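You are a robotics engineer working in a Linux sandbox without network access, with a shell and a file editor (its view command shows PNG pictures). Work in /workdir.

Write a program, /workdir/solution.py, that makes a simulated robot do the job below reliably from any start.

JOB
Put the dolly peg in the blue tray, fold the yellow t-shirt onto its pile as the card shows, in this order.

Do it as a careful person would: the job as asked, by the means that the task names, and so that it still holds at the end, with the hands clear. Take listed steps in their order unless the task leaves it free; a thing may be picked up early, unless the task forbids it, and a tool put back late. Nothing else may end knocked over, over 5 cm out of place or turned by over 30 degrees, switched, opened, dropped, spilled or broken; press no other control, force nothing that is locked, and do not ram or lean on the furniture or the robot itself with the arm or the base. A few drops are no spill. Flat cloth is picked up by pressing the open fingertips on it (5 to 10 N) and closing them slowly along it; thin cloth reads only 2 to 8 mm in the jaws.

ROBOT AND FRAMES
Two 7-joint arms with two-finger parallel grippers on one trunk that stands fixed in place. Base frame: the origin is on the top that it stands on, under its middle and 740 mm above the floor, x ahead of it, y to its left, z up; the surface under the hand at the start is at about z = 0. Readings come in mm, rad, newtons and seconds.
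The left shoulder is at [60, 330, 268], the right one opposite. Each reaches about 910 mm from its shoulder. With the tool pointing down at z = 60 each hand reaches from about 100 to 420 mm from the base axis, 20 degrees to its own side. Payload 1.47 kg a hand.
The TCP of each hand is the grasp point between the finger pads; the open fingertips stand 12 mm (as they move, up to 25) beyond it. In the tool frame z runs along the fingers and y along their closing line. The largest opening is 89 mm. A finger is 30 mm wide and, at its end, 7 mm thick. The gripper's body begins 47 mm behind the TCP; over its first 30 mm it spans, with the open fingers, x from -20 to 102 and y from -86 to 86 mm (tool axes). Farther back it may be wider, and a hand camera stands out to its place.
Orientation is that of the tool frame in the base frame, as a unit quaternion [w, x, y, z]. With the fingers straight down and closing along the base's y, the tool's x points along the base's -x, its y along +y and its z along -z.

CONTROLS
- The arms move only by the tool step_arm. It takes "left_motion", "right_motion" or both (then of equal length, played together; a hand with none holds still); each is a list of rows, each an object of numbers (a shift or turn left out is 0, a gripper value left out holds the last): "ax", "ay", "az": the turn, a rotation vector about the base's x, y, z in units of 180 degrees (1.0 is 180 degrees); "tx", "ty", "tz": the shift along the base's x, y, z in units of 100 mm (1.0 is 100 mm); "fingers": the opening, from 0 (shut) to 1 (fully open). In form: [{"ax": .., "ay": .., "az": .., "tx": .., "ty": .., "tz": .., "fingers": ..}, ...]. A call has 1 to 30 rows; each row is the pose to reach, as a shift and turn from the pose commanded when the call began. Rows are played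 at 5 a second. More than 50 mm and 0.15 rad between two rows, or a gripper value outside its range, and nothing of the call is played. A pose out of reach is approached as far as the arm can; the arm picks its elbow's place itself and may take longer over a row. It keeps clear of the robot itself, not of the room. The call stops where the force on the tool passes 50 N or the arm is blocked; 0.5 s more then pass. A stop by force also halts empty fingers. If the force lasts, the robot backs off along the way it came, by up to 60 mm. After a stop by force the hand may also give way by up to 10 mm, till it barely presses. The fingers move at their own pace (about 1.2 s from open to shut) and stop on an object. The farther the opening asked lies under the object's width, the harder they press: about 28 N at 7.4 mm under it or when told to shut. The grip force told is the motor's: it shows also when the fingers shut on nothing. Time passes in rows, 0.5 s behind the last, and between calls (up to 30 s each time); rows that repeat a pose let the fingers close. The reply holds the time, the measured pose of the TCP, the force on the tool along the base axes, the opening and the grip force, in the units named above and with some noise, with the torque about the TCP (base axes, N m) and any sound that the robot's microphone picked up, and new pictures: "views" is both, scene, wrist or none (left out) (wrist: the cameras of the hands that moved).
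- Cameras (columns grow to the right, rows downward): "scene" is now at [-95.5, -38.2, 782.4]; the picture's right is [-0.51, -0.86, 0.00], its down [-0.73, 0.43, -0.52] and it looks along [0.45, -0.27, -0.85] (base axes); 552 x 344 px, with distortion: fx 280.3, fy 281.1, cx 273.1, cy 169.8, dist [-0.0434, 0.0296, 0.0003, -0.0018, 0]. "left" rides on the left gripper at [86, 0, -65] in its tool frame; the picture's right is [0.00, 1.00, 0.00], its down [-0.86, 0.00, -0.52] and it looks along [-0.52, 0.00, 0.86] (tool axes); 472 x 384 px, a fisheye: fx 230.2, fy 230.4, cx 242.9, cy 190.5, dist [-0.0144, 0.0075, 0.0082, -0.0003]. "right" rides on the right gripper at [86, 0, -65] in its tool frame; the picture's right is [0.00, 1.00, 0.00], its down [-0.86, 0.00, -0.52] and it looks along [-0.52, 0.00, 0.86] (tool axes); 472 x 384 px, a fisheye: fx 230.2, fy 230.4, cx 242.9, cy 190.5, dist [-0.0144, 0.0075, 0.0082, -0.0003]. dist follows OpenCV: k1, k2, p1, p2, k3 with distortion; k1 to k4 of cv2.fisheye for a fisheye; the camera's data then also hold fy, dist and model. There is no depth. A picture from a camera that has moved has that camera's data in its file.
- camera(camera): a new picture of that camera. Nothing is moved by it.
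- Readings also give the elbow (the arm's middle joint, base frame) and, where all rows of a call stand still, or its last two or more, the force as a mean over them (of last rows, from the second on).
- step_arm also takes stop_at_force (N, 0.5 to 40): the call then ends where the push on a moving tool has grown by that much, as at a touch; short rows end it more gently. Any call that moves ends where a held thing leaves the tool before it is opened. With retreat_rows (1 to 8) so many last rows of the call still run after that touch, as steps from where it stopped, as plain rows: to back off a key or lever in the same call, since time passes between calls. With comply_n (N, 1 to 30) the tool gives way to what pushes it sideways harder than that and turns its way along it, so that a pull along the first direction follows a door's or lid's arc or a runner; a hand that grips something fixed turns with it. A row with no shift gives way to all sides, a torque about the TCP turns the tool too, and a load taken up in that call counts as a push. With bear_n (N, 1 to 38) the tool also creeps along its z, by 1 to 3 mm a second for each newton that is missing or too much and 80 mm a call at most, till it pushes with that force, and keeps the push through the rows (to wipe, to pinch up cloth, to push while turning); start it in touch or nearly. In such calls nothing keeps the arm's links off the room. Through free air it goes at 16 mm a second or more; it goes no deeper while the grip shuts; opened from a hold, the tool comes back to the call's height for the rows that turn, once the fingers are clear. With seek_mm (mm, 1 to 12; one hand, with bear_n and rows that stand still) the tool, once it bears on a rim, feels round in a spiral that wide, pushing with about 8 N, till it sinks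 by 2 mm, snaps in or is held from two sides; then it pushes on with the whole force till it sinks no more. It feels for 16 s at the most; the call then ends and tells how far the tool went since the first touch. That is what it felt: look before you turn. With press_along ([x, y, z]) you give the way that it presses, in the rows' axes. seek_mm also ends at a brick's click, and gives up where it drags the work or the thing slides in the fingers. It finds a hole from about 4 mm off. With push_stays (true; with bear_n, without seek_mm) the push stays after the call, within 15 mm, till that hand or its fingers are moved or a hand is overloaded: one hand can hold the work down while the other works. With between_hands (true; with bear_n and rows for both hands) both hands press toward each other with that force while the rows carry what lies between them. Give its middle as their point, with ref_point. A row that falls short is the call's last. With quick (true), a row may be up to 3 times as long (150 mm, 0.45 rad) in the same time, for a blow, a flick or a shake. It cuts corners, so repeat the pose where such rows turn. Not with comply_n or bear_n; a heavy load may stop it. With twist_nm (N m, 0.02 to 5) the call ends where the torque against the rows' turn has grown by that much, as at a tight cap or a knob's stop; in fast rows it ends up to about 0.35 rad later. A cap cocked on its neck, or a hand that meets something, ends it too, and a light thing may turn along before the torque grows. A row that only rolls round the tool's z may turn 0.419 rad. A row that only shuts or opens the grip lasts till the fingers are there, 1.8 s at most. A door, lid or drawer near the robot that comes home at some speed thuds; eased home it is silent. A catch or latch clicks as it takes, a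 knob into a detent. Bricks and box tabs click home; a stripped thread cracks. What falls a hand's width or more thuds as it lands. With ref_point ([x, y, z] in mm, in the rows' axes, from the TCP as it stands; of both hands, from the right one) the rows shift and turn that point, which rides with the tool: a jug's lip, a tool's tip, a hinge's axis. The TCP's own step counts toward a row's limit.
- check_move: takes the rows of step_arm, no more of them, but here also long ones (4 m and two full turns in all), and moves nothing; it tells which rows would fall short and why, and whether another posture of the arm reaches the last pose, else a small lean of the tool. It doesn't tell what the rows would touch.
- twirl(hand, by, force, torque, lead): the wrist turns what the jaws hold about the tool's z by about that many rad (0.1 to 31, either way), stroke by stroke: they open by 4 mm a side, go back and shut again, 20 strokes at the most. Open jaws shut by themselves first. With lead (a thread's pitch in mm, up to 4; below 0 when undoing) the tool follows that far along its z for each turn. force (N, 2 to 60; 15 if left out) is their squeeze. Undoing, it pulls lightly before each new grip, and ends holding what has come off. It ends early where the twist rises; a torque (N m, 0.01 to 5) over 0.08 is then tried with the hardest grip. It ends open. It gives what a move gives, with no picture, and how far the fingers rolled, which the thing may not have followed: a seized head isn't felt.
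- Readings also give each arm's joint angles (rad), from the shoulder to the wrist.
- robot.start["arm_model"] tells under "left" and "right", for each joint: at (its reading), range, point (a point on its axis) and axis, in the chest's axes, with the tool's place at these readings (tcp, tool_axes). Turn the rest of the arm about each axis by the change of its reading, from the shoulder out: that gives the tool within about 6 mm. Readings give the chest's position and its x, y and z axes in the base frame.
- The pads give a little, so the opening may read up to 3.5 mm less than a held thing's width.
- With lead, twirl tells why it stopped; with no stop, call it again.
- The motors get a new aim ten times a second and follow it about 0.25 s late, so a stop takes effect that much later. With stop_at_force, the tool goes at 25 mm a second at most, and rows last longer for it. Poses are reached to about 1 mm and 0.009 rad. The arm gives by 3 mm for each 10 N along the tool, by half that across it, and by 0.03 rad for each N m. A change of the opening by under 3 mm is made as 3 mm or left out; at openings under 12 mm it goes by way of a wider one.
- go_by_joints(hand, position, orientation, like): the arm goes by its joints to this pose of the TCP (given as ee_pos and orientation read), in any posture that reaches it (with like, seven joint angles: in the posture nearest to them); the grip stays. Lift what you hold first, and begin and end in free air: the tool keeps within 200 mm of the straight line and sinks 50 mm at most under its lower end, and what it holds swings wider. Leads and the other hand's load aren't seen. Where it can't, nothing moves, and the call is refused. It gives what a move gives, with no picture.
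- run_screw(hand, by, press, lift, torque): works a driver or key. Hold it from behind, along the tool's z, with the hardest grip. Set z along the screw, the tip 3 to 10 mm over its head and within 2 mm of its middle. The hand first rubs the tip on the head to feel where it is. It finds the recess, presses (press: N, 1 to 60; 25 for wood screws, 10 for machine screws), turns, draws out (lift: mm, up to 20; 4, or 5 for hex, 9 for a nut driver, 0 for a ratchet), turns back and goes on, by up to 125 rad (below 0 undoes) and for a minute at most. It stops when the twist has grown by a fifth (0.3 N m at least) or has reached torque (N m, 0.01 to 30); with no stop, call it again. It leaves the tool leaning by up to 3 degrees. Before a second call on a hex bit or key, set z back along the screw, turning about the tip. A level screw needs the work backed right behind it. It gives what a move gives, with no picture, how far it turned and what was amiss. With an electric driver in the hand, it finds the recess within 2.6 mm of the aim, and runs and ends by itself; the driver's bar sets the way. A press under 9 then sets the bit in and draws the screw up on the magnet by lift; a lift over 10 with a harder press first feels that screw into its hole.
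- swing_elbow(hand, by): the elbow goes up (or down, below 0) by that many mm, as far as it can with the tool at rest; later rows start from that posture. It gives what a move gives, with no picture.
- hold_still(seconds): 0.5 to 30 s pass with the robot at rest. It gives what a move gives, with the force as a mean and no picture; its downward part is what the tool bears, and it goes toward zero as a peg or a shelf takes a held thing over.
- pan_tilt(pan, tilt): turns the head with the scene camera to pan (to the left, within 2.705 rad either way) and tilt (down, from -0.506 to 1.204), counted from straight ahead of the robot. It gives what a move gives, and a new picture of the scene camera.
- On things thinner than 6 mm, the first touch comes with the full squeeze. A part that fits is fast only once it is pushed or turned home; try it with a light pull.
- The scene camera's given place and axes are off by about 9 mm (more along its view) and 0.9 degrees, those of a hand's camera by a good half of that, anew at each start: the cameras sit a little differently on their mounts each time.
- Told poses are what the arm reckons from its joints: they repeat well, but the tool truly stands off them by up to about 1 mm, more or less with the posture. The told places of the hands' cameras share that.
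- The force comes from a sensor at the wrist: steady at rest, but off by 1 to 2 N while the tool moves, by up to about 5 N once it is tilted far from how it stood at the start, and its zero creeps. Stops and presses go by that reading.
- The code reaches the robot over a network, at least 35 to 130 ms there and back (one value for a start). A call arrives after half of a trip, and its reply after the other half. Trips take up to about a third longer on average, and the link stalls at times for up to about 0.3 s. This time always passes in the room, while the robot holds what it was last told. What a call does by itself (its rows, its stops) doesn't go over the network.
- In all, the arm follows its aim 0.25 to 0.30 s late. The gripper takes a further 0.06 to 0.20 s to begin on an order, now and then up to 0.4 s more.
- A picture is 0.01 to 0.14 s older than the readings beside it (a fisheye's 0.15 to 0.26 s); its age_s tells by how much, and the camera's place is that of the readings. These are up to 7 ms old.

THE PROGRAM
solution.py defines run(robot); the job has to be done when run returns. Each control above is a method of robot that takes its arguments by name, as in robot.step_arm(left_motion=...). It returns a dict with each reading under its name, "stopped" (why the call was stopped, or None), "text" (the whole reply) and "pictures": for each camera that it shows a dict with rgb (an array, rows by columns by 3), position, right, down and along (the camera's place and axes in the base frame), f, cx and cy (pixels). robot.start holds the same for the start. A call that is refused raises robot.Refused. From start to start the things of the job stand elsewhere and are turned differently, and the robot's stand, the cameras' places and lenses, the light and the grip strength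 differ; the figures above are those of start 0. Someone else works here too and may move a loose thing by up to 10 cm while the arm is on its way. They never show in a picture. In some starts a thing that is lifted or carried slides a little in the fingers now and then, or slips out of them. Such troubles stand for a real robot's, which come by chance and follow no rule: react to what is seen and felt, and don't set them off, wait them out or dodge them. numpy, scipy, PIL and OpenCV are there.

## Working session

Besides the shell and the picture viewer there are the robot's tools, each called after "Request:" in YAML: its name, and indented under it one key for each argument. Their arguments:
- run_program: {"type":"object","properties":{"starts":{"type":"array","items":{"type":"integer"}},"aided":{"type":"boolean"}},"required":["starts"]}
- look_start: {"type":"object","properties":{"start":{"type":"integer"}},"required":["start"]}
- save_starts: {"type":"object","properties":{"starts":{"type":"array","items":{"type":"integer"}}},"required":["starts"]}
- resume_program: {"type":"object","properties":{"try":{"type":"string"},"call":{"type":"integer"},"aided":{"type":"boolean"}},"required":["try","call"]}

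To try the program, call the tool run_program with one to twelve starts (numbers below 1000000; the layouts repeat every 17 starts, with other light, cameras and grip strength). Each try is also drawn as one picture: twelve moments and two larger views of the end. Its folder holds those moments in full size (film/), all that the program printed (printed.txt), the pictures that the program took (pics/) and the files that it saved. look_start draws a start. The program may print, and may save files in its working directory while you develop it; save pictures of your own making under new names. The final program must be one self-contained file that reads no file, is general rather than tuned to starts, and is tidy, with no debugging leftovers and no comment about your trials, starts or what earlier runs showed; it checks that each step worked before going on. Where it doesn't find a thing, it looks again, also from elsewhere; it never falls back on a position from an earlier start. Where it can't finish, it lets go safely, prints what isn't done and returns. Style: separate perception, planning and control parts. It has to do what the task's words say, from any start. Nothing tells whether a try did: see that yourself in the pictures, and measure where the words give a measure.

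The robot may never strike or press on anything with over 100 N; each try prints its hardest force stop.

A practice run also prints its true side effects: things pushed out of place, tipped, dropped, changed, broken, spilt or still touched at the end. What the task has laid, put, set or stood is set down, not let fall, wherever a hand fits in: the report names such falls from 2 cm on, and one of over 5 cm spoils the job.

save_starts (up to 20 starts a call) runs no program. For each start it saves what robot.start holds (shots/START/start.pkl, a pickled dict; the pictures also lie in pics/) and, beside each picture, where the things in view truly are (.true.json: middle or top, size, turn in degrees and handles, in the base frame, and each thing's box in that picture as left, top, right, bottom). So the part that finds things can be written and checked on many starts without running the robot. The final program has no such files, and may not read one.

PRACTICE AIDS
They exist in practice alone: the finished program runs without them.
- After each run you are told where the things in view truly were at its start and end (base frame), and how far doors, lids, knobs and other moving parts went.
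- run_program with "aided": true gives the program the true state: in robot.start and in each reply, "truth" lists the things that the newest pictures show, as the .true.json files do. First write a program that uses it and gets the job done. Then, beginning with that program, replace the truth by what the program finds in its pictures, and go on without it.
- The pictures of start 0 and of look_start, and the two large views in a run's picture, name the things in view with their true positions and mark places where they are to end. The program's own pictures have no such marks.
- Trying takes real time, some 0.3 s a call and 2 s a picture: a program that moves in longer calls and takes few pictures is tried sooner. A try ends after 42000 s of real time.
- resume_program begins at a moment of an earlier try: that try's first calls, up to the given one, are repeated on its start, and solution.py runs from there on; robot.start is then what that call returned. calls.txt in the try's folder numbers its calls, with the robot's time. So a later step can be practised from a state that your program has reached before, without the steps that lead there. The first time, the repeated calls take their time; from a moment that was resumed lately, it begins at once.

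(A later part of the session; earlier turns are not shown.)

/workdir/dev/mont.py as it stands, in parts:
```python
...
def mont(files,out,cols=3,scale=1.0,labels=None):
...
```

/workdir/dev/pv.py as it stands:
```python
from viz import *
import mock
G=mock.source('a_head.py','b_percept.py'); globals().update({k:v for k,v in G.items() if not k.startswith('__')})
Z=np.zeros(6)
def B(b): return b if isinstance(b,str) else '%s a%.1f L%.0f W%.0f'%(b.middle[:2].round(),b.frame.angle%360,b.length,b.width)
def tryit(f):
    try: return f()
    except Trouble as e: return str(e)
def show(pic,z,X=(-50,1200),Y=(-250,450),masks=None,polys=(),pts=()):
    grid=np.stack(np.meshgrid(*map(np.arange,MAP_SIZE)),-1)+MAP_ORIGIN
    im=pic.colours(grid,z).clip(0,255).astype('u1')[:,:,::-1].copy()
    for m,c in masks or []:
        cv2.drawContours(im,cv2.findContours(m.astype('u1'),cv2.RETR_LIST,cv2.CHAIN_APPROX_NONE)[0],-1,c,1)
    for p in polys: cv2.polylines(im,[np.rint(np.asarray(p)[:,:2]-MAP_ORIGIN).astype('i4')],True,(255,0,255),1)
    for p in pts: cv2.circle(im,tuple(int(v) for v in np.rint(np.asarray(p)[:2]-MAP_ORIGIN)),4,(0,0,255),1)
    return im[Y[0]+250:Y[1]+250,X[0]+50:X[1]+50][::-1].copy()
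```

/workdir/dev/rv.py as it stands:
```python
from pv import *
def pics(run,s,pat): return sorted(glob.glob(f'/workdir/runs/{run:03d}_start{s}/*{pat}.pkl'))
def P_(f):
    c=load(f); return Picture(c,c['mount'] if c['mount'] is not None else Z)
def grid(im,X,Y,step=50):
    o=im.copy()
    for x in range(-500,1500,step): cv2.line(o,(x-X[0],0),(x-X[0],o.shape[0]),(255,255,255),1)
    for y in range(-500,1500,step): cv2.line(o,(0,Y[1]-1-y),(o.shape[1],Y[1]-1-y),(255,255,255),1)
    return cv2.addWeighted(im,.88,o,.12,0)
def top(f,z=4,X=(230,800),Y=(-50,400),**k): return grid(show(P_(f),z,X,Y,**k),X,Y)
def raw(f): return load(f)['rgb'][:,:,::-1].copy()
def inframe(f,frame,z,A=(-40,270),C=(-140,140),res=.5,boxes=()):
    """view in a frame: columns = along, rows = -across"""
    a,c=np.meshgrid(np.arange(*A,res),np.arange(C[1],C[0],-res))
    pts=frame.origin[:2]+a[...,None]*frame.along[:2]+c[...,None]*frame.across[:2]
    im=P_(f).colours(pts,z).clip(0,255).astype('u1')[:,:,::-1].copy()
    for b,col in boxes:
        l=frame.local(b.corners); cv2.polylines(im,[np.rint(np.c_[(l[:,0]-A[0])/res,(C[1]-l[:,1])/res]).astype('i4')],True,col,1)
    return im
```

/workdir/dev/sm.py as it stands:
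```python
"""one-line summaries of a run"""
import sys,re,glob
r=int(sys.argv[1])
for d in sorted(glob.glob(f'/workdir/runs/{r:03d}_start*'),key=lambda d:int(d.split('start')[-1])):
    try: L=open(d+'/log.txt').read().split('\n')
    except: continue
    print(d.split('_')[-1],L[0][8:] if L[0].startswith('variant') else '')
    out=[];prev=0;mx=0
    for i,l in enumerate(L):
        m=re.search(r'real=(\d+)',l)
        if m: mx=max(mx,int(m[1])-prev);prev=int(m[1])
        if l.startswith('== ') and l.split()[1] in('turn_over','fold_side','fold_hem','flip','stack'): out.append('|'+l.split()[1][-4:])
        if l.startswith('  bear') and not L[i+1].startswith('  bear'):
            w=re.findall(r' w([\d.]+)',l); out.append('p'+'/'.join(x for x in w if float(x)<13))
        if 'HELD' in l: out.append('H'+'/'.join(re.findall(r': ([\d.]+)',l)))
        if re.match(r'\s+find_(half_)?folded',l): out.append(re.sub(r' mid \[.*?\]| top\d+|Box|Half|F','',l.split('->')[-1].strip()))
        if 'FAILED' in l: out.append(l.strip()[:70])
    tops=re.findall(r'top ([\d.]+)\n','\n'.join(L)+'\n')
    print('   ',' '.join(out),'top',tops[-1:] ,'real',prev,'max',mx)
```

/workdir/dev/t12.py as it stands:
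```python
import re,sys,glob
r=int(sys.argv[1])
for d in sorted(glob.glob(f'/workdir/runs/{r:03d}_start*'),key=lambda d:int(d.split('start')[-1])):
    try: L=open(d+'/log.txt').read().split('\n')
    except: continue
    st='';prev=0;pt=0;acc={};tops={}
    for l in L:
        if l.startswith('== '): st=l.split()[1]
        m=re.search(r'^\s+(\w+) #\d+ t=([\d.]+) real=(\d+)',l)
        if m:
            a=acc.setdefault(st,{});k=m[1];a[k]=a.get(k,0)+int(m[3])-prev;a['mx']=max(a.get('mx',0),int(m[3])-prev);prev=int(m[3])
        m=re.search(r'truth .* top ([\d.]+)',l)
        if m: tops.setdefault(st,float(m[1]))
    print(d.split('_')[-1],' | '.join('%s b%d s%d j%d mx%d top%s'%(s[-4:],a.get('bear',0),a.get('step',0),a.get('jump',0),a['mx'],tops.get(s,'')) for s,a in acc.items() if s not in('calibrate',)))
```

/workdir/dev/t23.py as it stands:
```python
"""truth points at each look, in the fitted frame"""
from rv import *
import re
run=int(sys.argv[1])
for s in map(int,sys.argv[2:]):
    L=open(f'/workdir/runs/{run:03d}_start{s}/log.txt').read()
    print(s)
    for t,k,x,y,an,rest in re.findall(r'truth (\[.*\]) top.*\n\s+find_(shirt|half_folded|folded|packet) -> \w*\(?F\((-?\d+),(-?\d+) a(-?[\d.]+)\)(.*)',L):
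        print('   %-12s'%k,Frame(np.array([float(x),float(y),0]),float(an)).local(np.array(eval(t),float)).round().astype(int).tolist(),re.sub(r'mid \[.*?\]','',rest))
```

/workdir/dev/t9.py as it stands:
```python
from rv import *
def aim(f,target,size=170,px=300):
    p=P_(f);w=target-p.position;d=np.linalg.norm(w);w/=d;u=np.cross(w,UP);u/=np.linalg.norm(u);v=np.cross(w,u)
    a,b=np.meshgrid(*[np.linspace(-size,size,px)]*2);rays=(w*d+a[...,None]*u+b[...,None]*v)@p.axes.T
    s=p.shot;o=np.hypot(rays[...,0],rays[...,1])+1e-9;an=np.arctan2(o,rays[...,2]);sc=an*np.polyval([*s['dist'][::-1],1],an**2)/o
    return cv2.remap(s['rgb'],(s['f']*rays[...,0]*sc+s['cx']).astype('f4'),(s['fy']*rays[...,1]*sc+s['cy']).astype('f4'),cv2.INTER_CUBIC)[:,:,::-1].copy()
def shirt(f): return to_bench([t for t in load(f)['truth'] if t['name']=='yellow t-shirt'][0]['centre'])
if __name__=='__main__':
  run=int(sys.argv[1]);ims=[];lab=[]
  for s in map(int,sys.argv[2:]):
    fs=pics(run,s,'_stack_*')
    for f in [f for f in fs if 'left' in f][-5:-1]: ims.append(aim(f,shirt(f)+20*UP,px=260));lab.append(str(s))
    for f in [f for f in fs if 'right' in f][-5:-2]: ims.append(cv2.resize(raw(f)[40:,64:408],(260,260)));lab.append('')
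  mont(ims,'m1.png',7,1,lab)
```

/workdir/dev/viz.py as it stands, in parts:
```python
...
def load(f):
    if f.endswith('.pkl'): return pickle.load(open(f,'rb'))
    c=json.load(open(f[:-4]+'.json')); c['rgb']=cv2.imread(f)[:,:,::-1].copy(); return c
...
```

```bash
cd /workdir/dev; export PYTHONPATH=.:$PYTHONPATH; python sm.py 26; sed -i 's/row+=\[(row\[0\]\[0\]\*0,..)\]\*(6-len(row))/row+=[(row[0][0]*0,"")]*(3-len(row))/; s/+\[(view(run,s,f,62,pb=pb),..) for f in pics(run,s,._stack_right.)\[-2:-1\]\]//' fin.py; python fin.py 26 0 2 4 5 6 7 8 9 10 13 14 16
```

```text
start0 0 {}
    |over p p H4.0/4.0 ((269,81 a-15.7) corner [ -5. 248.] tip [325. 346.]) |side p H2.0/2.0 ((295,173 a-14.3) L441 W174) flank 88 |_hem p p H4.8/4.4 ((376,141 a-10.7) L226 W188) flank 95 |flip p p H7.2/7.2 ((620,318 a243.6) L226 W190) flank 97 |tack p p H7.2 top ['82.0'] real 6399 max 262
start2 2 {'ca': 16, 'cg': 44, 'cl': 1, 'sa': 0.56}
    |over p H5.0/4.0 ((293,77 a-15.2) corner [ -7. 239.] tip [324. 347.]) |side p H2.3/1.7 ((319,166 a-12.2) L439 W178) flank 91 |_hem p p H5.0/4.3 ((387,135 a-8.4) L222 W190) flank 95 |flip p p H7.3/7.3 ((605,267 a253.9) L226 W188) flank 93 |tack p p H6.9 top ['82.0'] real 5939 max 225
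start4 4 {'bl': 0, 'br': 38, 'ca': 16, 'cg': 44, 'cl': 1}
    |over p p H4.0/3.2 ((270,76 a-14.9) corner [ -5. 239.] tip [323. 339.]) |side p H2.4/1.9 ((295,173 a-13.1) L439 W182) flank 92 |_hem p p H4.8/4.5 ((380,144 a-10.0) L221 W202) flank 99 |flip p p H6.7/6.7 ((606,322 a250.8) L219 W197) flank 99 |tack p p H6.7 top ['81.0'] real 5960 max 323
start5 5 {'sa': 0.5}
    |over p p H4.9/4.2 ((293,77 a-15.3) corner [ -7. 244.] tip [321. 343.]) |side p H3.0/2.3 ((311,168 a-12.7) L443 W176) flank 89 |_hem p p H3.4/4.2 ((378,145 a-10.7) L227 W188) flank 95 |flip p p H7.2/6.5 ((607,278 a251.0) L234 W197) flank 99 |tack p p H9.1 top ['88.0'] real 6697 max 209
start6 6 {'ca': 16, 'cg': 44, 'cl': 1}
    |over p p H4.1/4.1 ((290,82 a-16.3) corner [ -9. 241.] tip [319. 346.]) |side p H3.0/1.9 ((315,173 a-14.1) L439 W176) flank 90 |_hem p p H4.4/5.2 ((376,143 a-11.6) L221 W191) flank 95 |flip p p H8.1/7.8 ((601,265 a257.4) L229 W195) flank 98 |tack p p H6.3 top ['80.0'] real 6445 max 353
start7 7 {'bl': 0, 'br': 38}
    |over p p H4.5/3.9 ((267,82 a-16.1) corner [ -9. 241.] tip [321. 347.]) |side p H2.5/2.0 ((295,173 a-14.1) L437 W176) flank 88 |_hem p p H5.3/3.9 ((378,141 a-11.2) L222 W201) flank 95 |flip p p H7.3/7.3 ((606,269 a257.3) L225 W204) flank 106 |tack p p p p H8.1 top ['81.0'] real 6863 max 259
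start8 8 {'bl': 0, 'br': 38, 'ca': 16, 'cg': 44, 'cl': 1, 'sa': 0.5}
    |over p H4.0/4.0 ((284,82 a-16.2) corner [ -7. 245.] tip [321. 348.]) |side p H2.5/2.2 ((311,173 a-13.8) L438 W175) flank 88 |_hem p p H5.8/4.7 ((381,155 a-11.8) L222 W199) flank 91 |flip p p H7.2/7.2 ((604,266 a255.4) L224 W205) flank 106 |tack p p H6.5 top ['81.0'] real 6393 max 209
start9 9 {'sa': 0.56}
    |over p p H4.3/4.0 ((286,76 a-14.8) corner [ -7. 244.] tip [314. 334.]) |side p H2.3/2.3 ((309,165 a-13.2) L437 W173) flank 88 |_hem p p H4.0/4.3 ((385,138 a-9.9) L219 W187) flank 93 |flip p p H6.8/7.6 ((613,318 a247.7) L228 W189) flank 96 |tack p p H9.2 top ['89.0'] real 6116 max 321
start10 10 {'ca': 16, 'cg': 44, 'cl': 1, 'sa': 0.56}
    |over p p H4.4/4.8 ((302,77 a-15.2) corner [ -7. 240.] tip [323. 347.]) |side p H2.4/2.4 ((328,167 a-13.0) L439 W174) flank 89 |_hem p p H5.1/4.1 ((383,147 a-13.7) L218 W186) flank 94 |flip p p H7.5/7.1 ((627,315 a242.6) L224 W189) flank 95 |tack p p H6.8 top ['91.0'] real 6577 max 204
start13 13 {'bl': 0, 'br': 38, 'sa': 0.56}
    |over p p H4.3/4.3 ((266,82 a-15.6) corner [ -4. 246.] tip [328. 345.]) |side p H2.3/2.3 ((291,174 a-13.5) L444 W176) flank 89 |_hem p p H3.5/3.9 ((376,143 a-12.1) L225 W190) flank 95 |flip p p H7.0/7.0 ((626,318 a244.3) L235 W204) flank 105 |tack p p H7.4 top ['82.0'] real 6354 max 348
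start14 14 {'ca': 16, 'cg': 44, 'cl': 1}
    |over p p H4.8/4.4 ((280,76 a-15.2) corner [ -8. 244.] tip [323. 345.]) |side p H2.8/2.8 ((303,162 a-12.0) L438 W172) flank 87 |_hem p p H5.2/5.2 ((382,134 a-9.5) L224 W187) flank 92 |flip p p H7.2/8.4 ((603,330 a257.2) L219 W191) flank 93 |tack p p H6.8 top ['80.0'] real 6088 max 310
start16 16 {'bl': 0, 'br': 38}
    |over p p H3.6/3.6 ((275,77 a-15.2) corner [ -5. 238.] tip [326. 344.]) |side p H2.4/1.6 ((301,171 a-13.1) L437 W182) flank 92 |_hem p p H5.6/3.2 ((380,143 a-10.1) L221 W200) flank 100 |flip p p H7.2/8.8 ((606,330 a255.2) L225 W202) flank 103 |tack p p H6.8 top ['79.0'] real 6184 max 291
0 38_see_stacked pile moved [ 0.5 -0. ] 0 pts [[200, 71], [200, -59], [157, 25], [137, -61], [222, -3]] top 82.0 mid [103.  -5.]
2 38_see_stacked pile moved [ 0.5 -0. ] 0 pts [[214, 53], [213, -66], [136, 43], [146, -59], [223, 12]] top 82.0 mid [111.  -9.]
4 38_see_stacked pile moved [-0.5  0. ] 0 pts [[208, 54], [197, -65], [143, -5], [130, -47], [216, 11]] top 81.0 mid [100.   0.]
5 38_see_stacked pile moved [0.5 0. ] 0 pts [[195, 86], [191, -59], [153, 30], [175, -24], [231, 13]] top 88.0 mid [108.   6.]
6 38_see_stacked pile moved [ 0.5 -1. ] 0 pts [[211, 81], [216, -72], [131, 29], [188, -27], [230, 10]] top 80.0 mid [118.  -3.]
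7 41_see_stacked pile moved [0.5 0. ] 0 pts [[200, 91], [212, -69], [175, 15], [178, -14], [231, 27]] top 81.0 mid [117.   5.]
8 38_see_stacked pile moved [ 0.5 -0. ] 0 pts [[185, 74], [204, -82], [177, -16], [173, -32], [227, 12]] top 81.0 mid [113.  -8.]
9 38_see_stacked pile moved [ 0.5 -0. ] 0 pts [[202, 72], [206, -62], [129, 34], [133, -50], [218, 18]] top 89.0 mid [104.   3.]
10 38_see_stacked pile moved [ 0.5 -0. ] 0 pts [[203, 46], [202, -85], [129, 22], [163, -49], [225, 0]] top 91.0 mid [109.  -4.]
13 38_see_stacked pile moved [ 0.5 -0. ] 0 pts [[194, 76], [194, -76], [169, 7], [178, -44], [232, -5]] top 82.0 mid [114. -14.]
14 38_see_stacked pile moved [-0.5 -0. ] 0 pts [[204, 78], [205, -54], [143, 40], [137, -57], [215, 2]] top 80.0 mid [103.   1.]
16 38_see_stacked pile moved [ 0.5 -6. ] 0 pts [[196, 74], [188, -87], [155, 2], [162, -34], [220, 8]] top 79.0 mid [103.  -2.]
```

View /workdir/dev/m1.png

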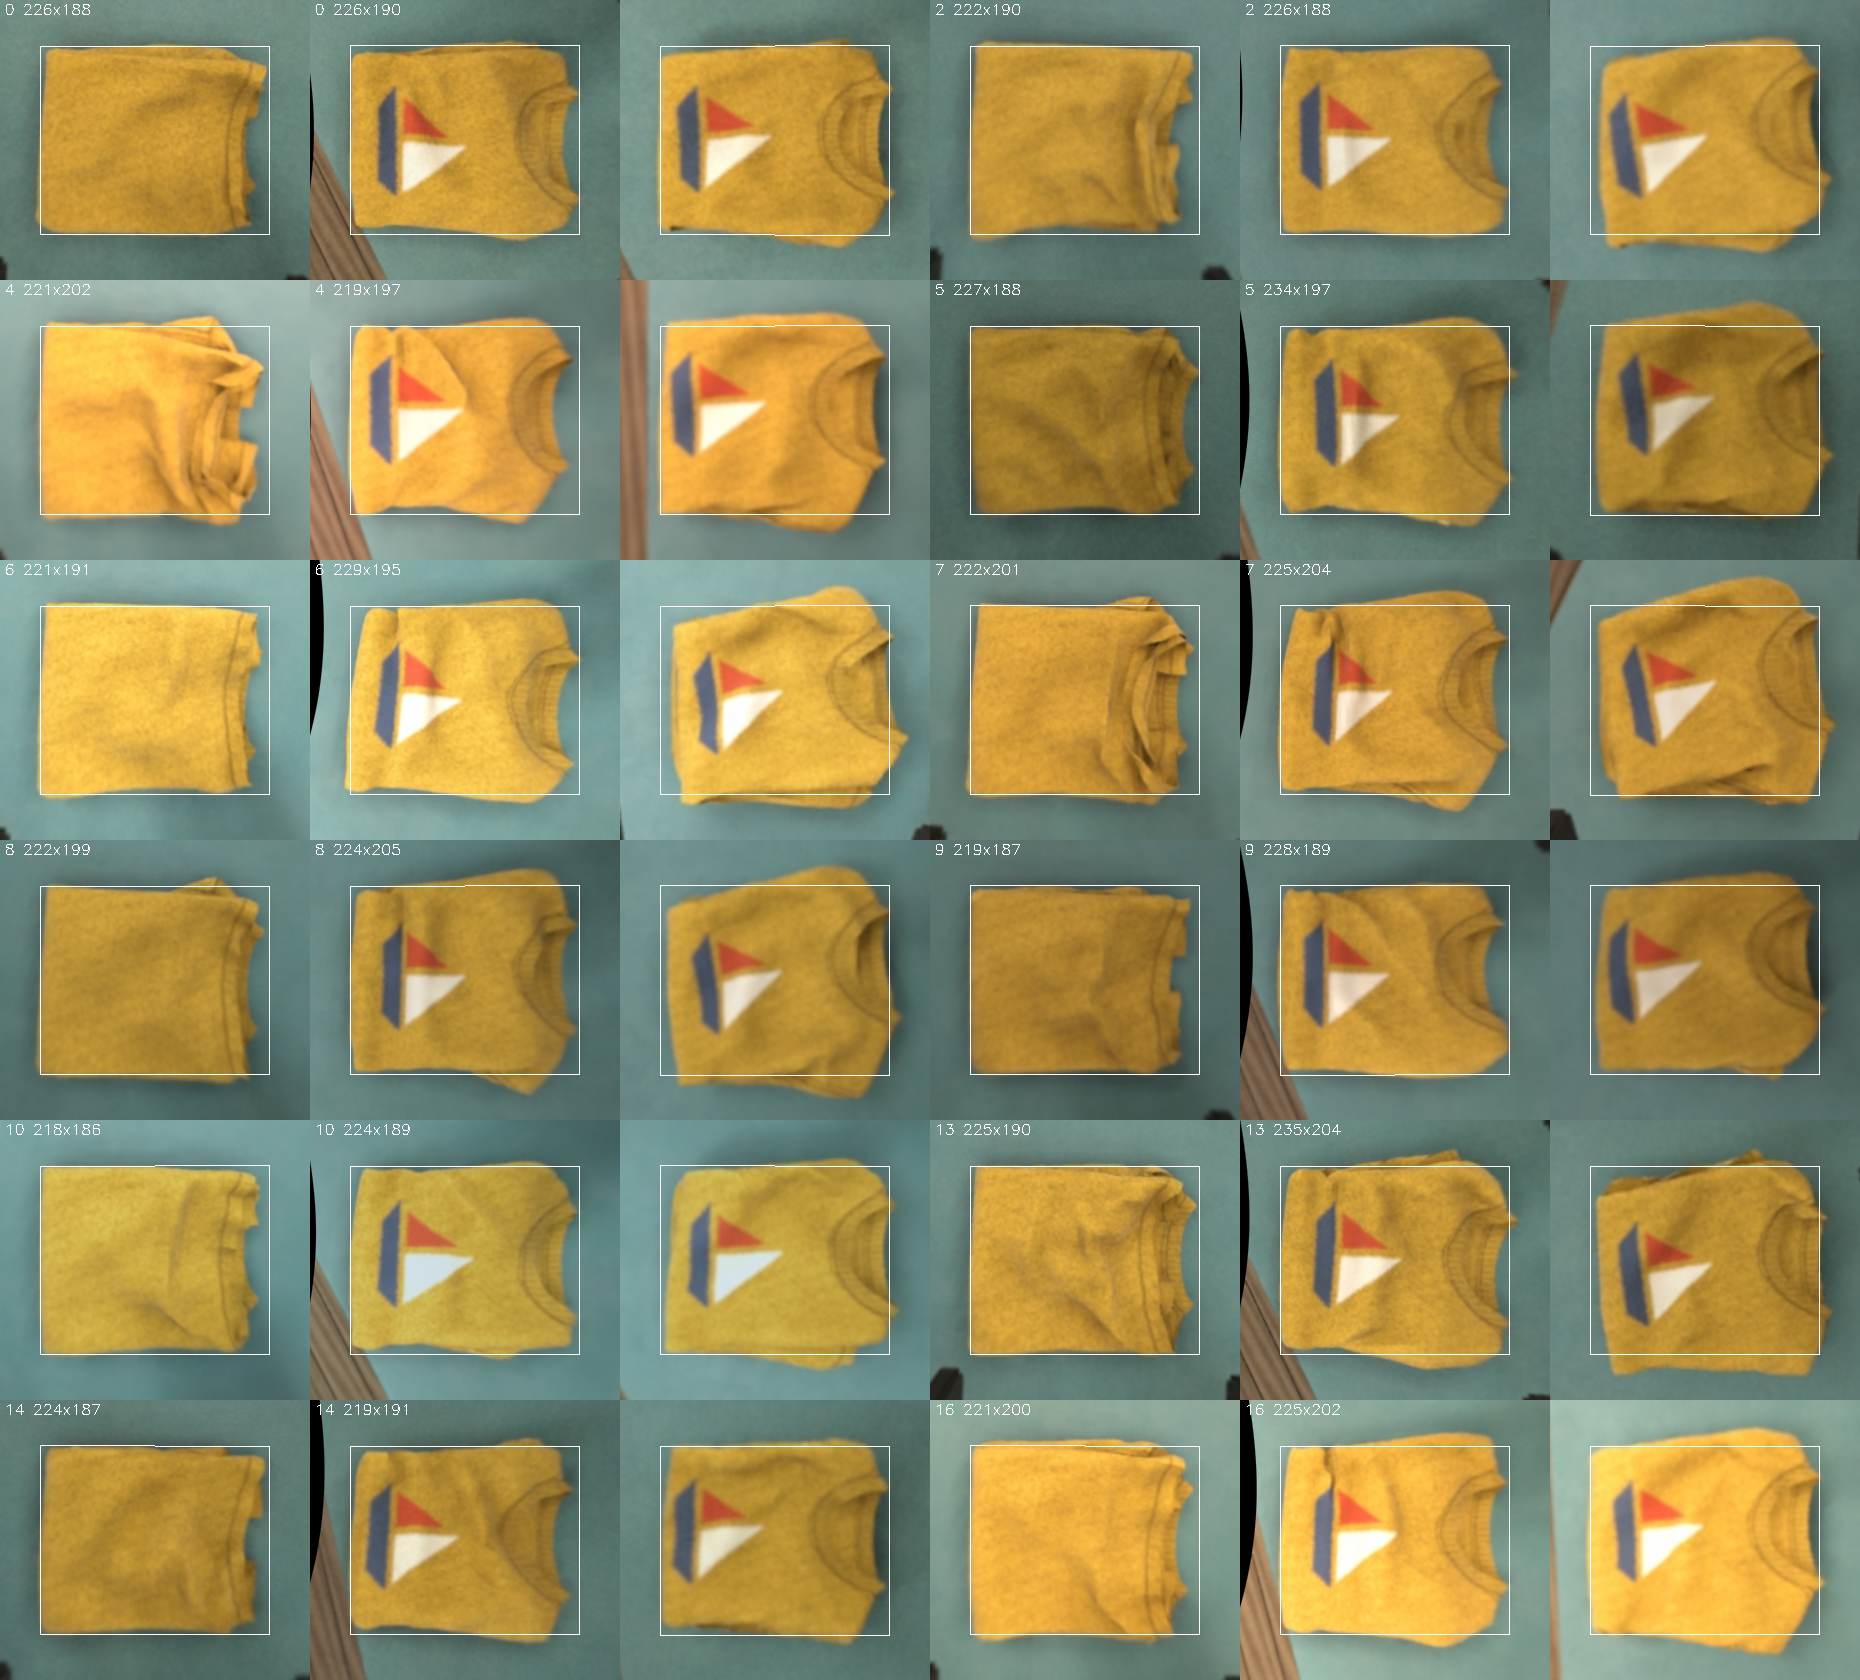

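```bash
cd /workdir/dev; export PYTHONPATH=.:$PYTHONPATH; ls ../runs/026_start5/ ../runs/026_start5/film | head -90; cat t19.py; python t12.py 26
```

```text
../runs/026_start5/:
01_calibrate.pkl
02_calibrate.pkl
03_calibrate.pkl
04_calibrate.pkl
05_calibrate.pkl
06_stow_peg.pkl
07_stow_peg.pkl
08_stow_peg.pkl
09_stow_peg.pkl
10_stow_peg.pkl
11_stow_peg.pkl
12_stow_peg.pkl
13_stow_peg.pkl
14_see_spread.pkl
15_turn_over.pkl
16_see_half_folded.pkl
17_fold_side.pkl
18_see_strip.pkl
19_fold_hem.pkl
20_fold_hem_right.pkl
21_fold_hem_right.pkl
22_fold_hem_right.pkl
23_fold_hem_right.pkl
24_fold_hem_right.pkl
25_see_packet.pkl
26_flip.pkl
27_see_flipped.pkl
28_see_flipped.pkl
29_see_flipped.pkl
30_stack.pkl
31_stack_right.pkl
32_stack_right.pkl
33_stack_right.pkl
34_stack_right.pkl
35_stack_right.pkl
36_stack_right.pkl
37_see_stacked.pkl
38_see_stacked.pkl
calls.txt
film
film.png
log.txt
pics
printed.txt
solution.py

../runs/026_start5/film:
00_0s.png
01_22s.png
02_38s.png
03_61s.png
04_81s.png
05_100s.png
06_118s.png
07_141s.png
08_171s.png
09_217s.png
10_259s.png
11_295s.png
from rv import *
from t9 import aim, shirt
run=int(sys.argv[1]);ims=[];lab=[]
for s in map(int,sys.argv[2:]):
    fs=pics(run,s,'_stack_left')
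    for f in fs[-2:]: ims.append(aim(f,shirt(f)+10*UP,px=300));lab.append(str(s))
    ims.append(cv2.resize(raw(pics(run,s,'_stack_right')[-1])[:344,64:408],(300,300)));lab.append('')
mont(ims,'m1.png',6,1,lab)
start0 _peg b0 s71 j55 mx12 top | read b0 s0 j10 mx10 top8.0 | over b85 s920 j22 mx72 top8.0 | lded b0 s4 j8 mx8 top19.0 | side b35 s553 j23 mx82 top19.0 | trip b0 s5 j6 mx6 top46.0 | _hem b73 s789 j39 mx107 top46.0 | cket b0 s5 j11 mx11 top44.0 | flip b149 s2077 j36 mx262 top44.0 | pped b0 s5 j27 mx12 top36.0 | tack b123 s1181 j11 mx121 top36.0 | cked b0 s4 j17 mx10 top82.0
start2 _peg b0 s66 j62 mx12 top | read b0 s0 j7 mx7 top8.0 | over b35 s891 j24 mx85 top8.0 | lded b0 s4 j7 mx7 top26.0 | side b34 s417 j19 mx64 top26.0 | trip b0 s4 j5 mx5 top35.0 | _hem b81 s757 j35 mx75 top35.0 | cket b0 s6 j11 mx11 top39.0 | flip b93 s2024 j36 mx225 top39.0 | pped b0 s4 j26 mx11 top36.0 | tack b105 s1097 j13 mx145 top36.0 | cked b0 s4 j18 mx10 top82.0
start4 _peg b0 s72 j59 mx12 top | read b0 s0 j11 mx11 top8.0 | over b72 s908 j24 mx71 top8.0 | lded b0 s4 j8 mx8 top21.0 | side b35 s467 j22 mx71 top21.0 | trip b0 s6 j6 mx6 top34.0 | _hem b100 s681 j35 mx68 top34.0 | cket b0 s4 j10 mx10 top39.0 | flip b90 s2065 j35 mx323 top39.0 | pped b0 s5 j24 mx12 top41.0 | tack b123 s1006 j10 mx100 top41.0 | cked b0 s4 j20 mx12 top81.0
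start5 _peg b0 s78 j65 mx12 top | read b0 s0 j10 mx10 top8.0 | over b79 s960 j29 mx80 top8.0 | lded b0 s4 j9 mx9 top20.0 | side b38 s589 j25 mx76 top20.0 | trip b0 s4 j5 mx5 top35.0 | _hem b79 s831 j38 mx109 top35.0 | cket b0 s5 j12 mx12 top41.0 | flip b329 s2153 j41 mx209 top41.0 | pped b0 s5 j28 mx13 top42.0 | tack b142 s1049 j10 mx168 top42.0 | cked b0 s4 j18 mx10 top88.0
start6 _peg b0 s68 j61 mx12 top | read b0 s0 j9 mx9 top8.0 | over b73 s922 j22 mx75 top8.0 | lded b0 s4 j9 mx9 top20.0 | side b38 s527 j21 mx77 top20.0 | trip b0 s4 j5 mx5 top38.0 | _hem b76 s861 j34 mx98 top38.0 | cket b0 s5 j9 mx9 top39.0 | flip b134 s2151 j37 mx353 top39.0 | pped b0 s5 j26 mx10 top38.0 | tack b108 s1152 j8 mx145 top38.0 | cked b0 s5 j17 mx9 top80.0
start7 _peg b0 s65 j53 mx10 top | read b0 s0 j10 mx10 top8.0 | over b71 s952 j23 mx75 top8.0 | lded b0 s5 j8 mx8 top21.0 | side b35 s478 j20 mx79 top21.0 | trip b0 s6 j6 mx6 top37.0 | _hem b89 s805 j35 mx101 top37.0 | cket b0 s4 j9 mx9 top41.0 | flip b142 s2109 j35 mx259 top41.0 | pped b0 s4 j27 mx11 top39.0 | tack b222 s1571 j9 mx133 top39.0 | cked b0 s3 j14 mx8 top81.0
start8 _peg b0 s67 j62 mx13 top | read b0 s0 j12 mx12 top8.0 | over b38 s914 j24 mx72 top8.0 | lded b0 s3 j9 mx9 top19.0 | side b37 s687 j22 mx191 top19.0 | trip b0 s6 j4 mx6 top37.0 | _hem b104 s870 j32 mx108 top37.0 | cket b0 s5 j9 mx9 top42.0 | flip b331 s1836 j38 mx209 top42.0 | pped b0 s4 j25 mx10 top38.0 | tack b133 s1034 j8 mx85 top38.0 | cked b0 s4 j17 mx10 top81.0
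start9 _peg b0 s68 j62 mx12 top | read b0 s0 j12 mx12 top8.0 | over b73 s950 j23 mx94 top8.0 | lded b0 s4 j8 mx8 top21.0 | side b32 s505 j20 mx69 top21.0 | trip b0 s5 j6 mx6 top43.0 | _hem b70 s609 j35 mx70 top43.0 | cket b0 s6 j10 mx10 top35.0 | flip b89 s2064 j35 mx321 top35.0 | pped b0 s5 j22 mx10 top38.0 | tack b124 s1191 j8 mx129 top38.0 | cked b0 s5 j19 mx10 top89.0
start10 _peg b0 s80 j58 mx12 top | read b0 s0 j11 mx11 top8.0 | over b79 s1057 j25 mx87 top8.0 | lded b0 s4 j10 mx10 top21.0 | side b46 s535 j22 mx72 top21.0 | trip b0 s4 j6 mx6 top39.0 | _hem b82 s867 j35 mx102 top39.0 | cket b0 s5 j10 mx10 top39.0 | flip b367 s1857 j41 mx204 top39.0 | pped b0 s5 j33 mx14 top34.0 | tack b135 s1117 j11 mx126 top34.0 | cked b0 s3 j16 mx9 top91.0
start13 _peg b0 s70 j55 mx12 top | read b0 s0 j11 mx11 top8.0 | over b76 s889 j25 mx65 top8.0 | lded b0 s5 j8 mx8 top28.0 | side b37 s529 j21 mx78 top28.0 | trip b0 s6 j6 mx6 top43.0 | _hem b82 s762 j35 mx106 top43.0 | cket b0 s4 j9 mx9 top45.0 | flip b135 s2171 j35 mx348 top45.0 | pped b0 s7 j30 mx12 top37.0 | tack b122 s1131 j12 mx138 top37.0 | cked b0 s4 j20 mx10 top82.0
start14 _peg b0 s67 j63 mx11 top | read b0 s0 j12 mx12 top8.0 | over b80 s894 j25 mx93 top8.0 | lded b0 s5 j8 mx8 top23.0 | side b33 s472 j20 mx60 top23.0 | trip b0 s5 j5 mx5 top30.0 | _hem b83 s769 j34 mx118 top30.0 | cket b0 s5 j9 mx9 top37.0 | flip b110 s2032 j35 mx310 top37.0 | pped b0 s6 j25 mx13 top36.0 | tack b110 s1096 j8 mx116 top36.0 | cked b0 s4 j18 mx9 top80.0
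start16 _peg b0 s67 j62 mx11 top | read b0 s0 j13 mx13 top8.0 | over b73 s956 j27 mx72 top8.0 | lded b0 s5 j8 mx8 top21.0 | side b34 s459 j21 mx70 top21.0 | trip b0 s7 j8 mx8 top38.0 | _hem b75 s735 j34 mx105 top38.0 | cket b0 s5 j10 mx10 top41.0 | flip b122 s2141 j37 mx291 top41.0 | pped b0 s5 j30 mx15 top38.0 | tack b111 s1054 j11 mx102 top38.0 | cked b0 s4 j14 mx8 top79.0
```

View /workdir/runs/026_start10/film.png

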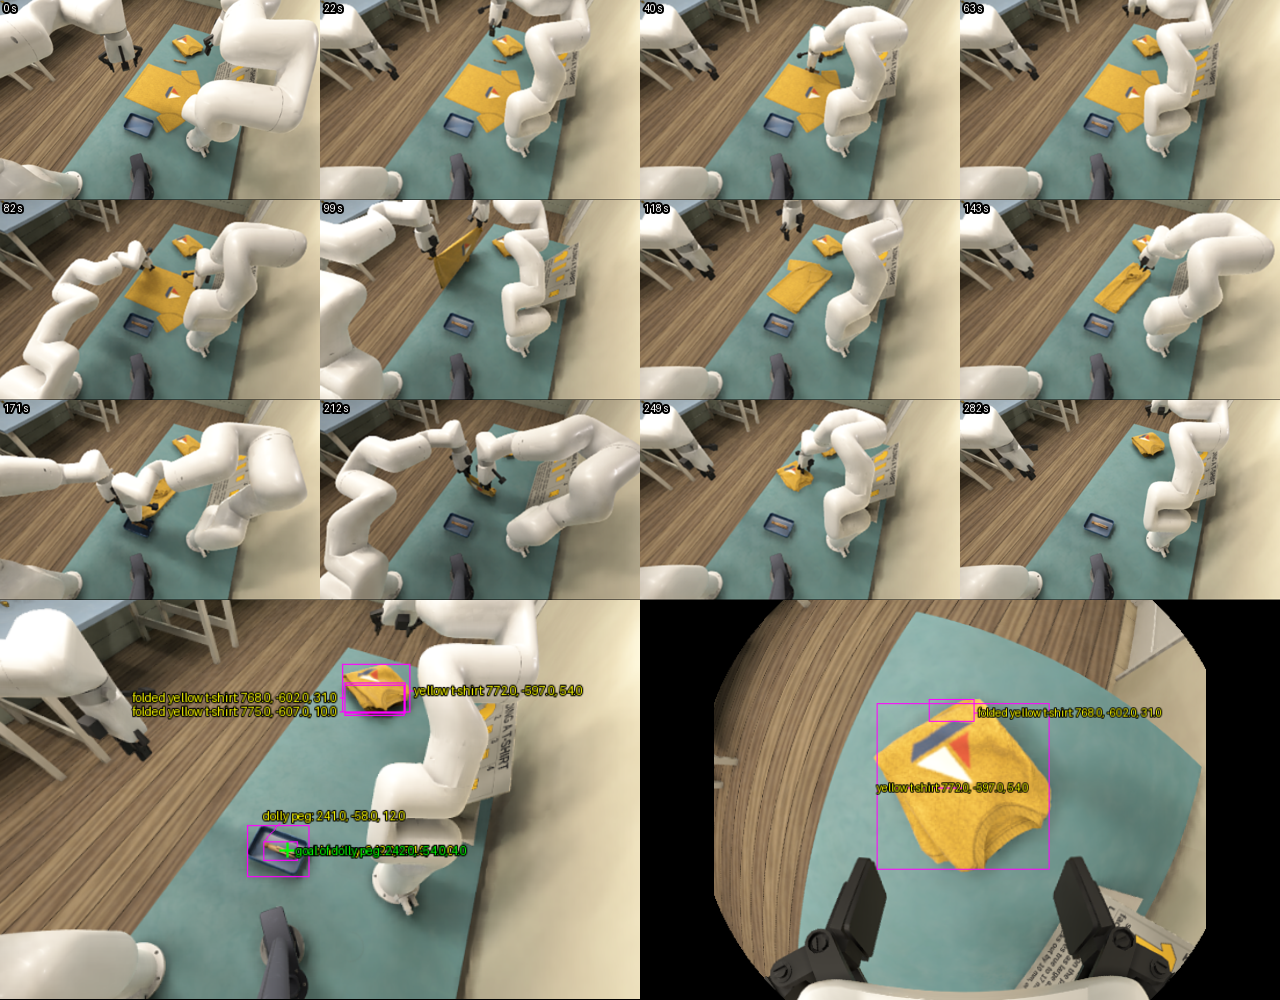

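```bash
cd /workdir/dev; export PYTHONPATH=.:$PYTHONPATH; cat > t26.py <<'E'
"""stack stage, right camera"""
from rv import *
run=int(sys.argv[1]);ims=[];lab=[]
for s in map(int,sys.argv[2:]):
    fs=pics(run,s,'_stack_right')[-5:]+pics(run,s,'_see_stacked')[-2:-1]
    for f in fs:
        t=[t for t in load(f)['truth'] or [] if t['name']=='yellow t-shirt']
        ims.append(cv2.resize(raw(f)[20:350,50:440],(320,270)));lab.append('%d top %s'%(s,t[0]['top_z'] if t else ''))
mont(ims,'m2.png',6,1,lab)
E
python t26.py 26 5 9 10 0 14
```

```text
(no output)
```

View /workdir/dev/m2.png

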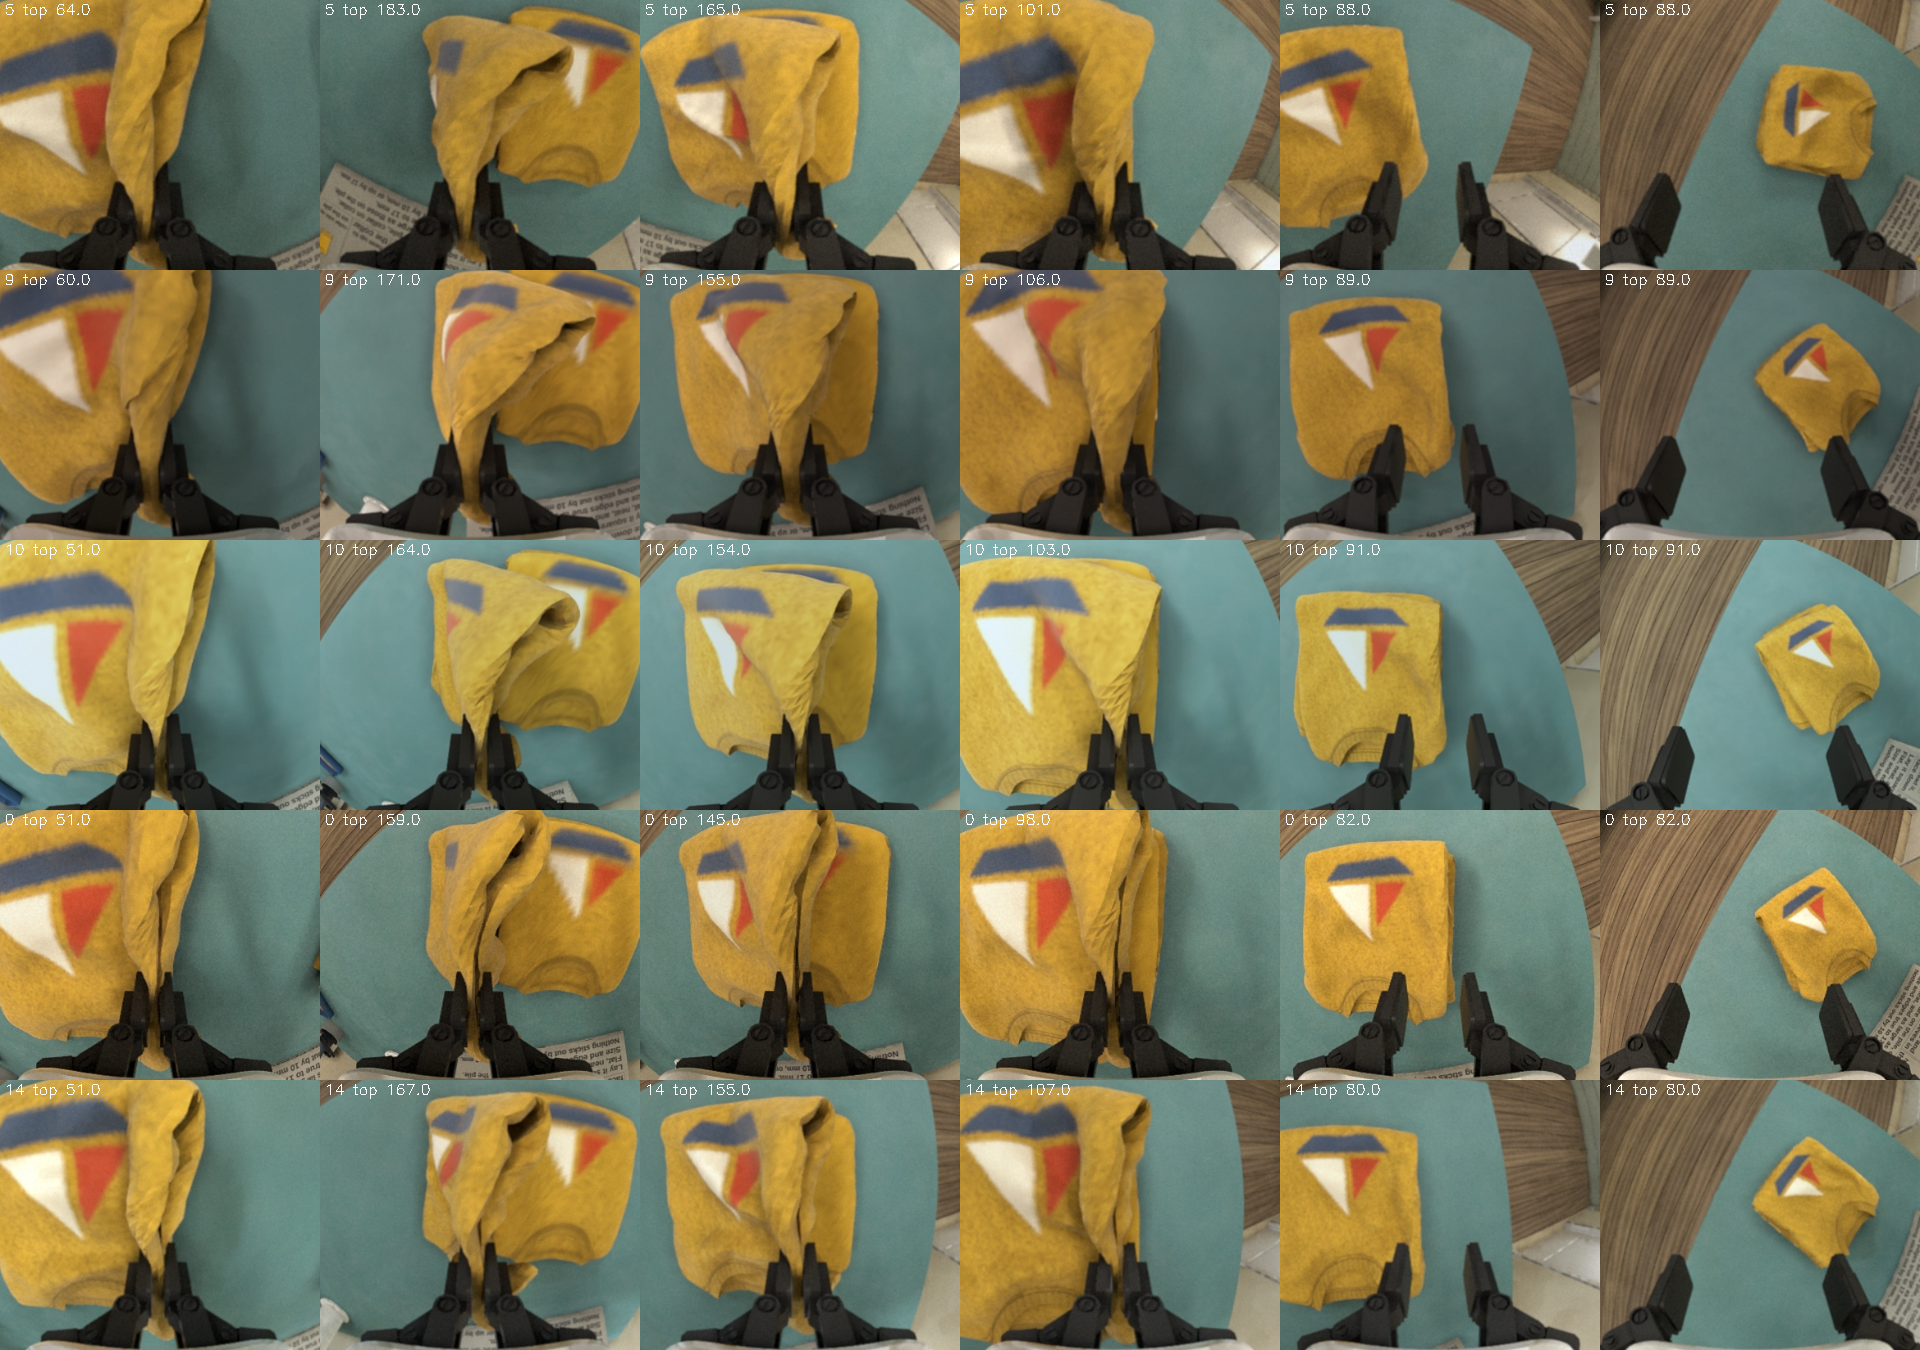

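```bash
cd /workdir/dev; export PYTHONPATH=.:$PYTHONPATH; python t23.py 26 0 2 4 5 6 7 8 9 10 13 14 16 | grep -v "shirt \|half_f"; cat > t27.py <<'E'
"""just before the stack pinch and just after it"""
from rv import *
run=int(sys.argv[1]);ims=[];lab=[]
for s in map(int,sys.argv[2:]):
    for f in pics(run,s,'_stack')[-1:]+pics(run,s,'_stack_right')[-5:-4]:
        ims.append(cv2.resize(raw(f)[40:330,110:380],(300,322)));lab.append('%d'%s)
mont(ims,'m2.png',6,1,lab)
E
python t27.py 26 0 2 4 5 6 7 8 9 10 13 14 16
```

```text
0
   folded       [[6, -18], [3, 20], [330, -30], [333, 67], [426, 3]]   L441 W174 top6) flank 88
   folded       [[205, -22], [218, 28], [133, -31], [117, 69], [208, 1]]   L226 W188 top14) flank 95
   folded       [[201, 67], [196, -47], [155, 34], [145, -61], [221, -7]]   L226 W190 top14) flank 97
2
   folded       [[6, -22], [-3, 24], [330, -35], [339, 66], [425, 0]]   L439 W178 top6) flank 91
   folded       [[211, -11], [221, 47], [112, -37], [120, 65], [201, -6]]   L222 W190 top14) flank 95
   folded       [[208, 40], [197, -64], [130, 45], [133, -60], [214, 0]]   L226 W188 top14) flank 93
4
   folded       [[5, -14], [0, 27], [332, -18], [337, 63], [428, -2]]   L439 W182 top6) flank 92
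   folded       [[218, -30], [218, 30], [119, -17], [117, 64], [202, -5]]   L221 W202 top14) flank 99
   folded       [[205, 51], [193, -42], [137, 16], [140, -53], [210, 8]]   L219 W197 top14) flank 99
5
   folded       [[8, -25], [2, 18], [334, -35], [342, 67], [429, 0]]   L443 W176 top6) flank 89
   folded       [[205, -20], [204, 39], [124, -39], [130, 66], [216, -2]]   L227 W188 top14) flank 95
   folded       [[197, 63], [181, -61], [151, 26], [173, -44], [228, -7]]   L234 W197 top14) flank 99
6
   folded       [[6, -31], [-5, 20], [319, -38], [334, 66], [425, 4]]   L439 W176 top6) flank 90
   folded       [[205, -21], [217, 42], [108, -29], [123, 64], [207, -5]]   L221 W191 top14) flank 95
   folded       [[206, 47], [179, -76], [120, 28], [168, -41], [215, -12]]   L229 W195 top14) flank 98
7
   folded       [[4, -24], [-6, 25], [326, -17], [334, 67], [425, 7]]   L437 W176 top6) flank 88
   folded       [[209, -35], [216, 41], [118, -18], [123, 66], [210, 2]]   L222 W201 top14) flank 95
   folded       [[194, 66], [178, -68], [158, 7], [164, -38], [221, 7]]   L225 W204 top14) flank 106
8
   folded       [[7, -18], [-3, 21], [332, -20], [335, 66], [425, 5]]   L438 W175 top6) flank 88
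   folded       [[207, -32], [212, 32], [132, -20], [124, 62], [210, -2]]   L222 W199 top14) flank 91
   folded       [[194, 78], [192, -59], [170, 0], [173, -31], [221, 1]]   L224 W205 top14) flank 106
9
   folded       [[4, -13], [-3, 22], [321, -18], [331, 67], [424, -1]]   L437 W173 top6) flank 88
   folded       [[212, -16], [218, 33], [104, -22], [113, 67], [202, -3]]   L219 W187 top14) flank 93
   folded       [[205, 57], [192, -59], [122, 29], [130, -56], [212, 3]]   L228 W189 top14) flank 96
10
   folded       [[2, -15], [-7, 24], [320, -32], [340, 69], [425, 6]]   L439 W174 top6) flank 89
   folded       [[200, -5], [213, 49], [116, -27], [122, 71], [206, 9]]   L218 W186 top14) flank 94
   folded       [[200, 40], [191, -75], [128, 25], [161, -53], [220, -9]]   L224 W189 top14) flank 95
13
   folded       [[4, -25], [1, 22], [335, -28], [338, 69], [430, 0]]   L444 W176 top6) flank 89
   folded       [[203, -25], [208, 50], [123, -28], [123, 71], [212, 2]]   L225 W190 top14) flank 95
   folded       [[193, 74], [175, -62], [163, 16], [172, -45], [223, -15]]   L235 W204 top14) flank 105
14
   folded       [[7, -28], [-3, 16], [328, -41], [335, 69], [425, 0]]   L438 W172 top6) flank 87
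   folded       [[219, -27], [225, 32], [109, -44], [113, 71], [200, 0]]   L224 W187 top14) flank 92
   folded       [[214, 63], [201, -47], [140, 40], [138, -61], [209, -3]]   L219 W191 top14) flank 93
16
   folded       [[2, -22], [-1, 26], [330, -21], [336, 63], [422, -6]]   L437 W182 top6) flank 92
   folded       [[204, -35], [208, 45], [126, -18], [123, 67], [208, -4]]   L221 W200 top14) flank 100
   folded       [[199, 62], [180, -61], [153, 17], [166, -42], [218, 4]]   L225 W202 top14) flank 103
```

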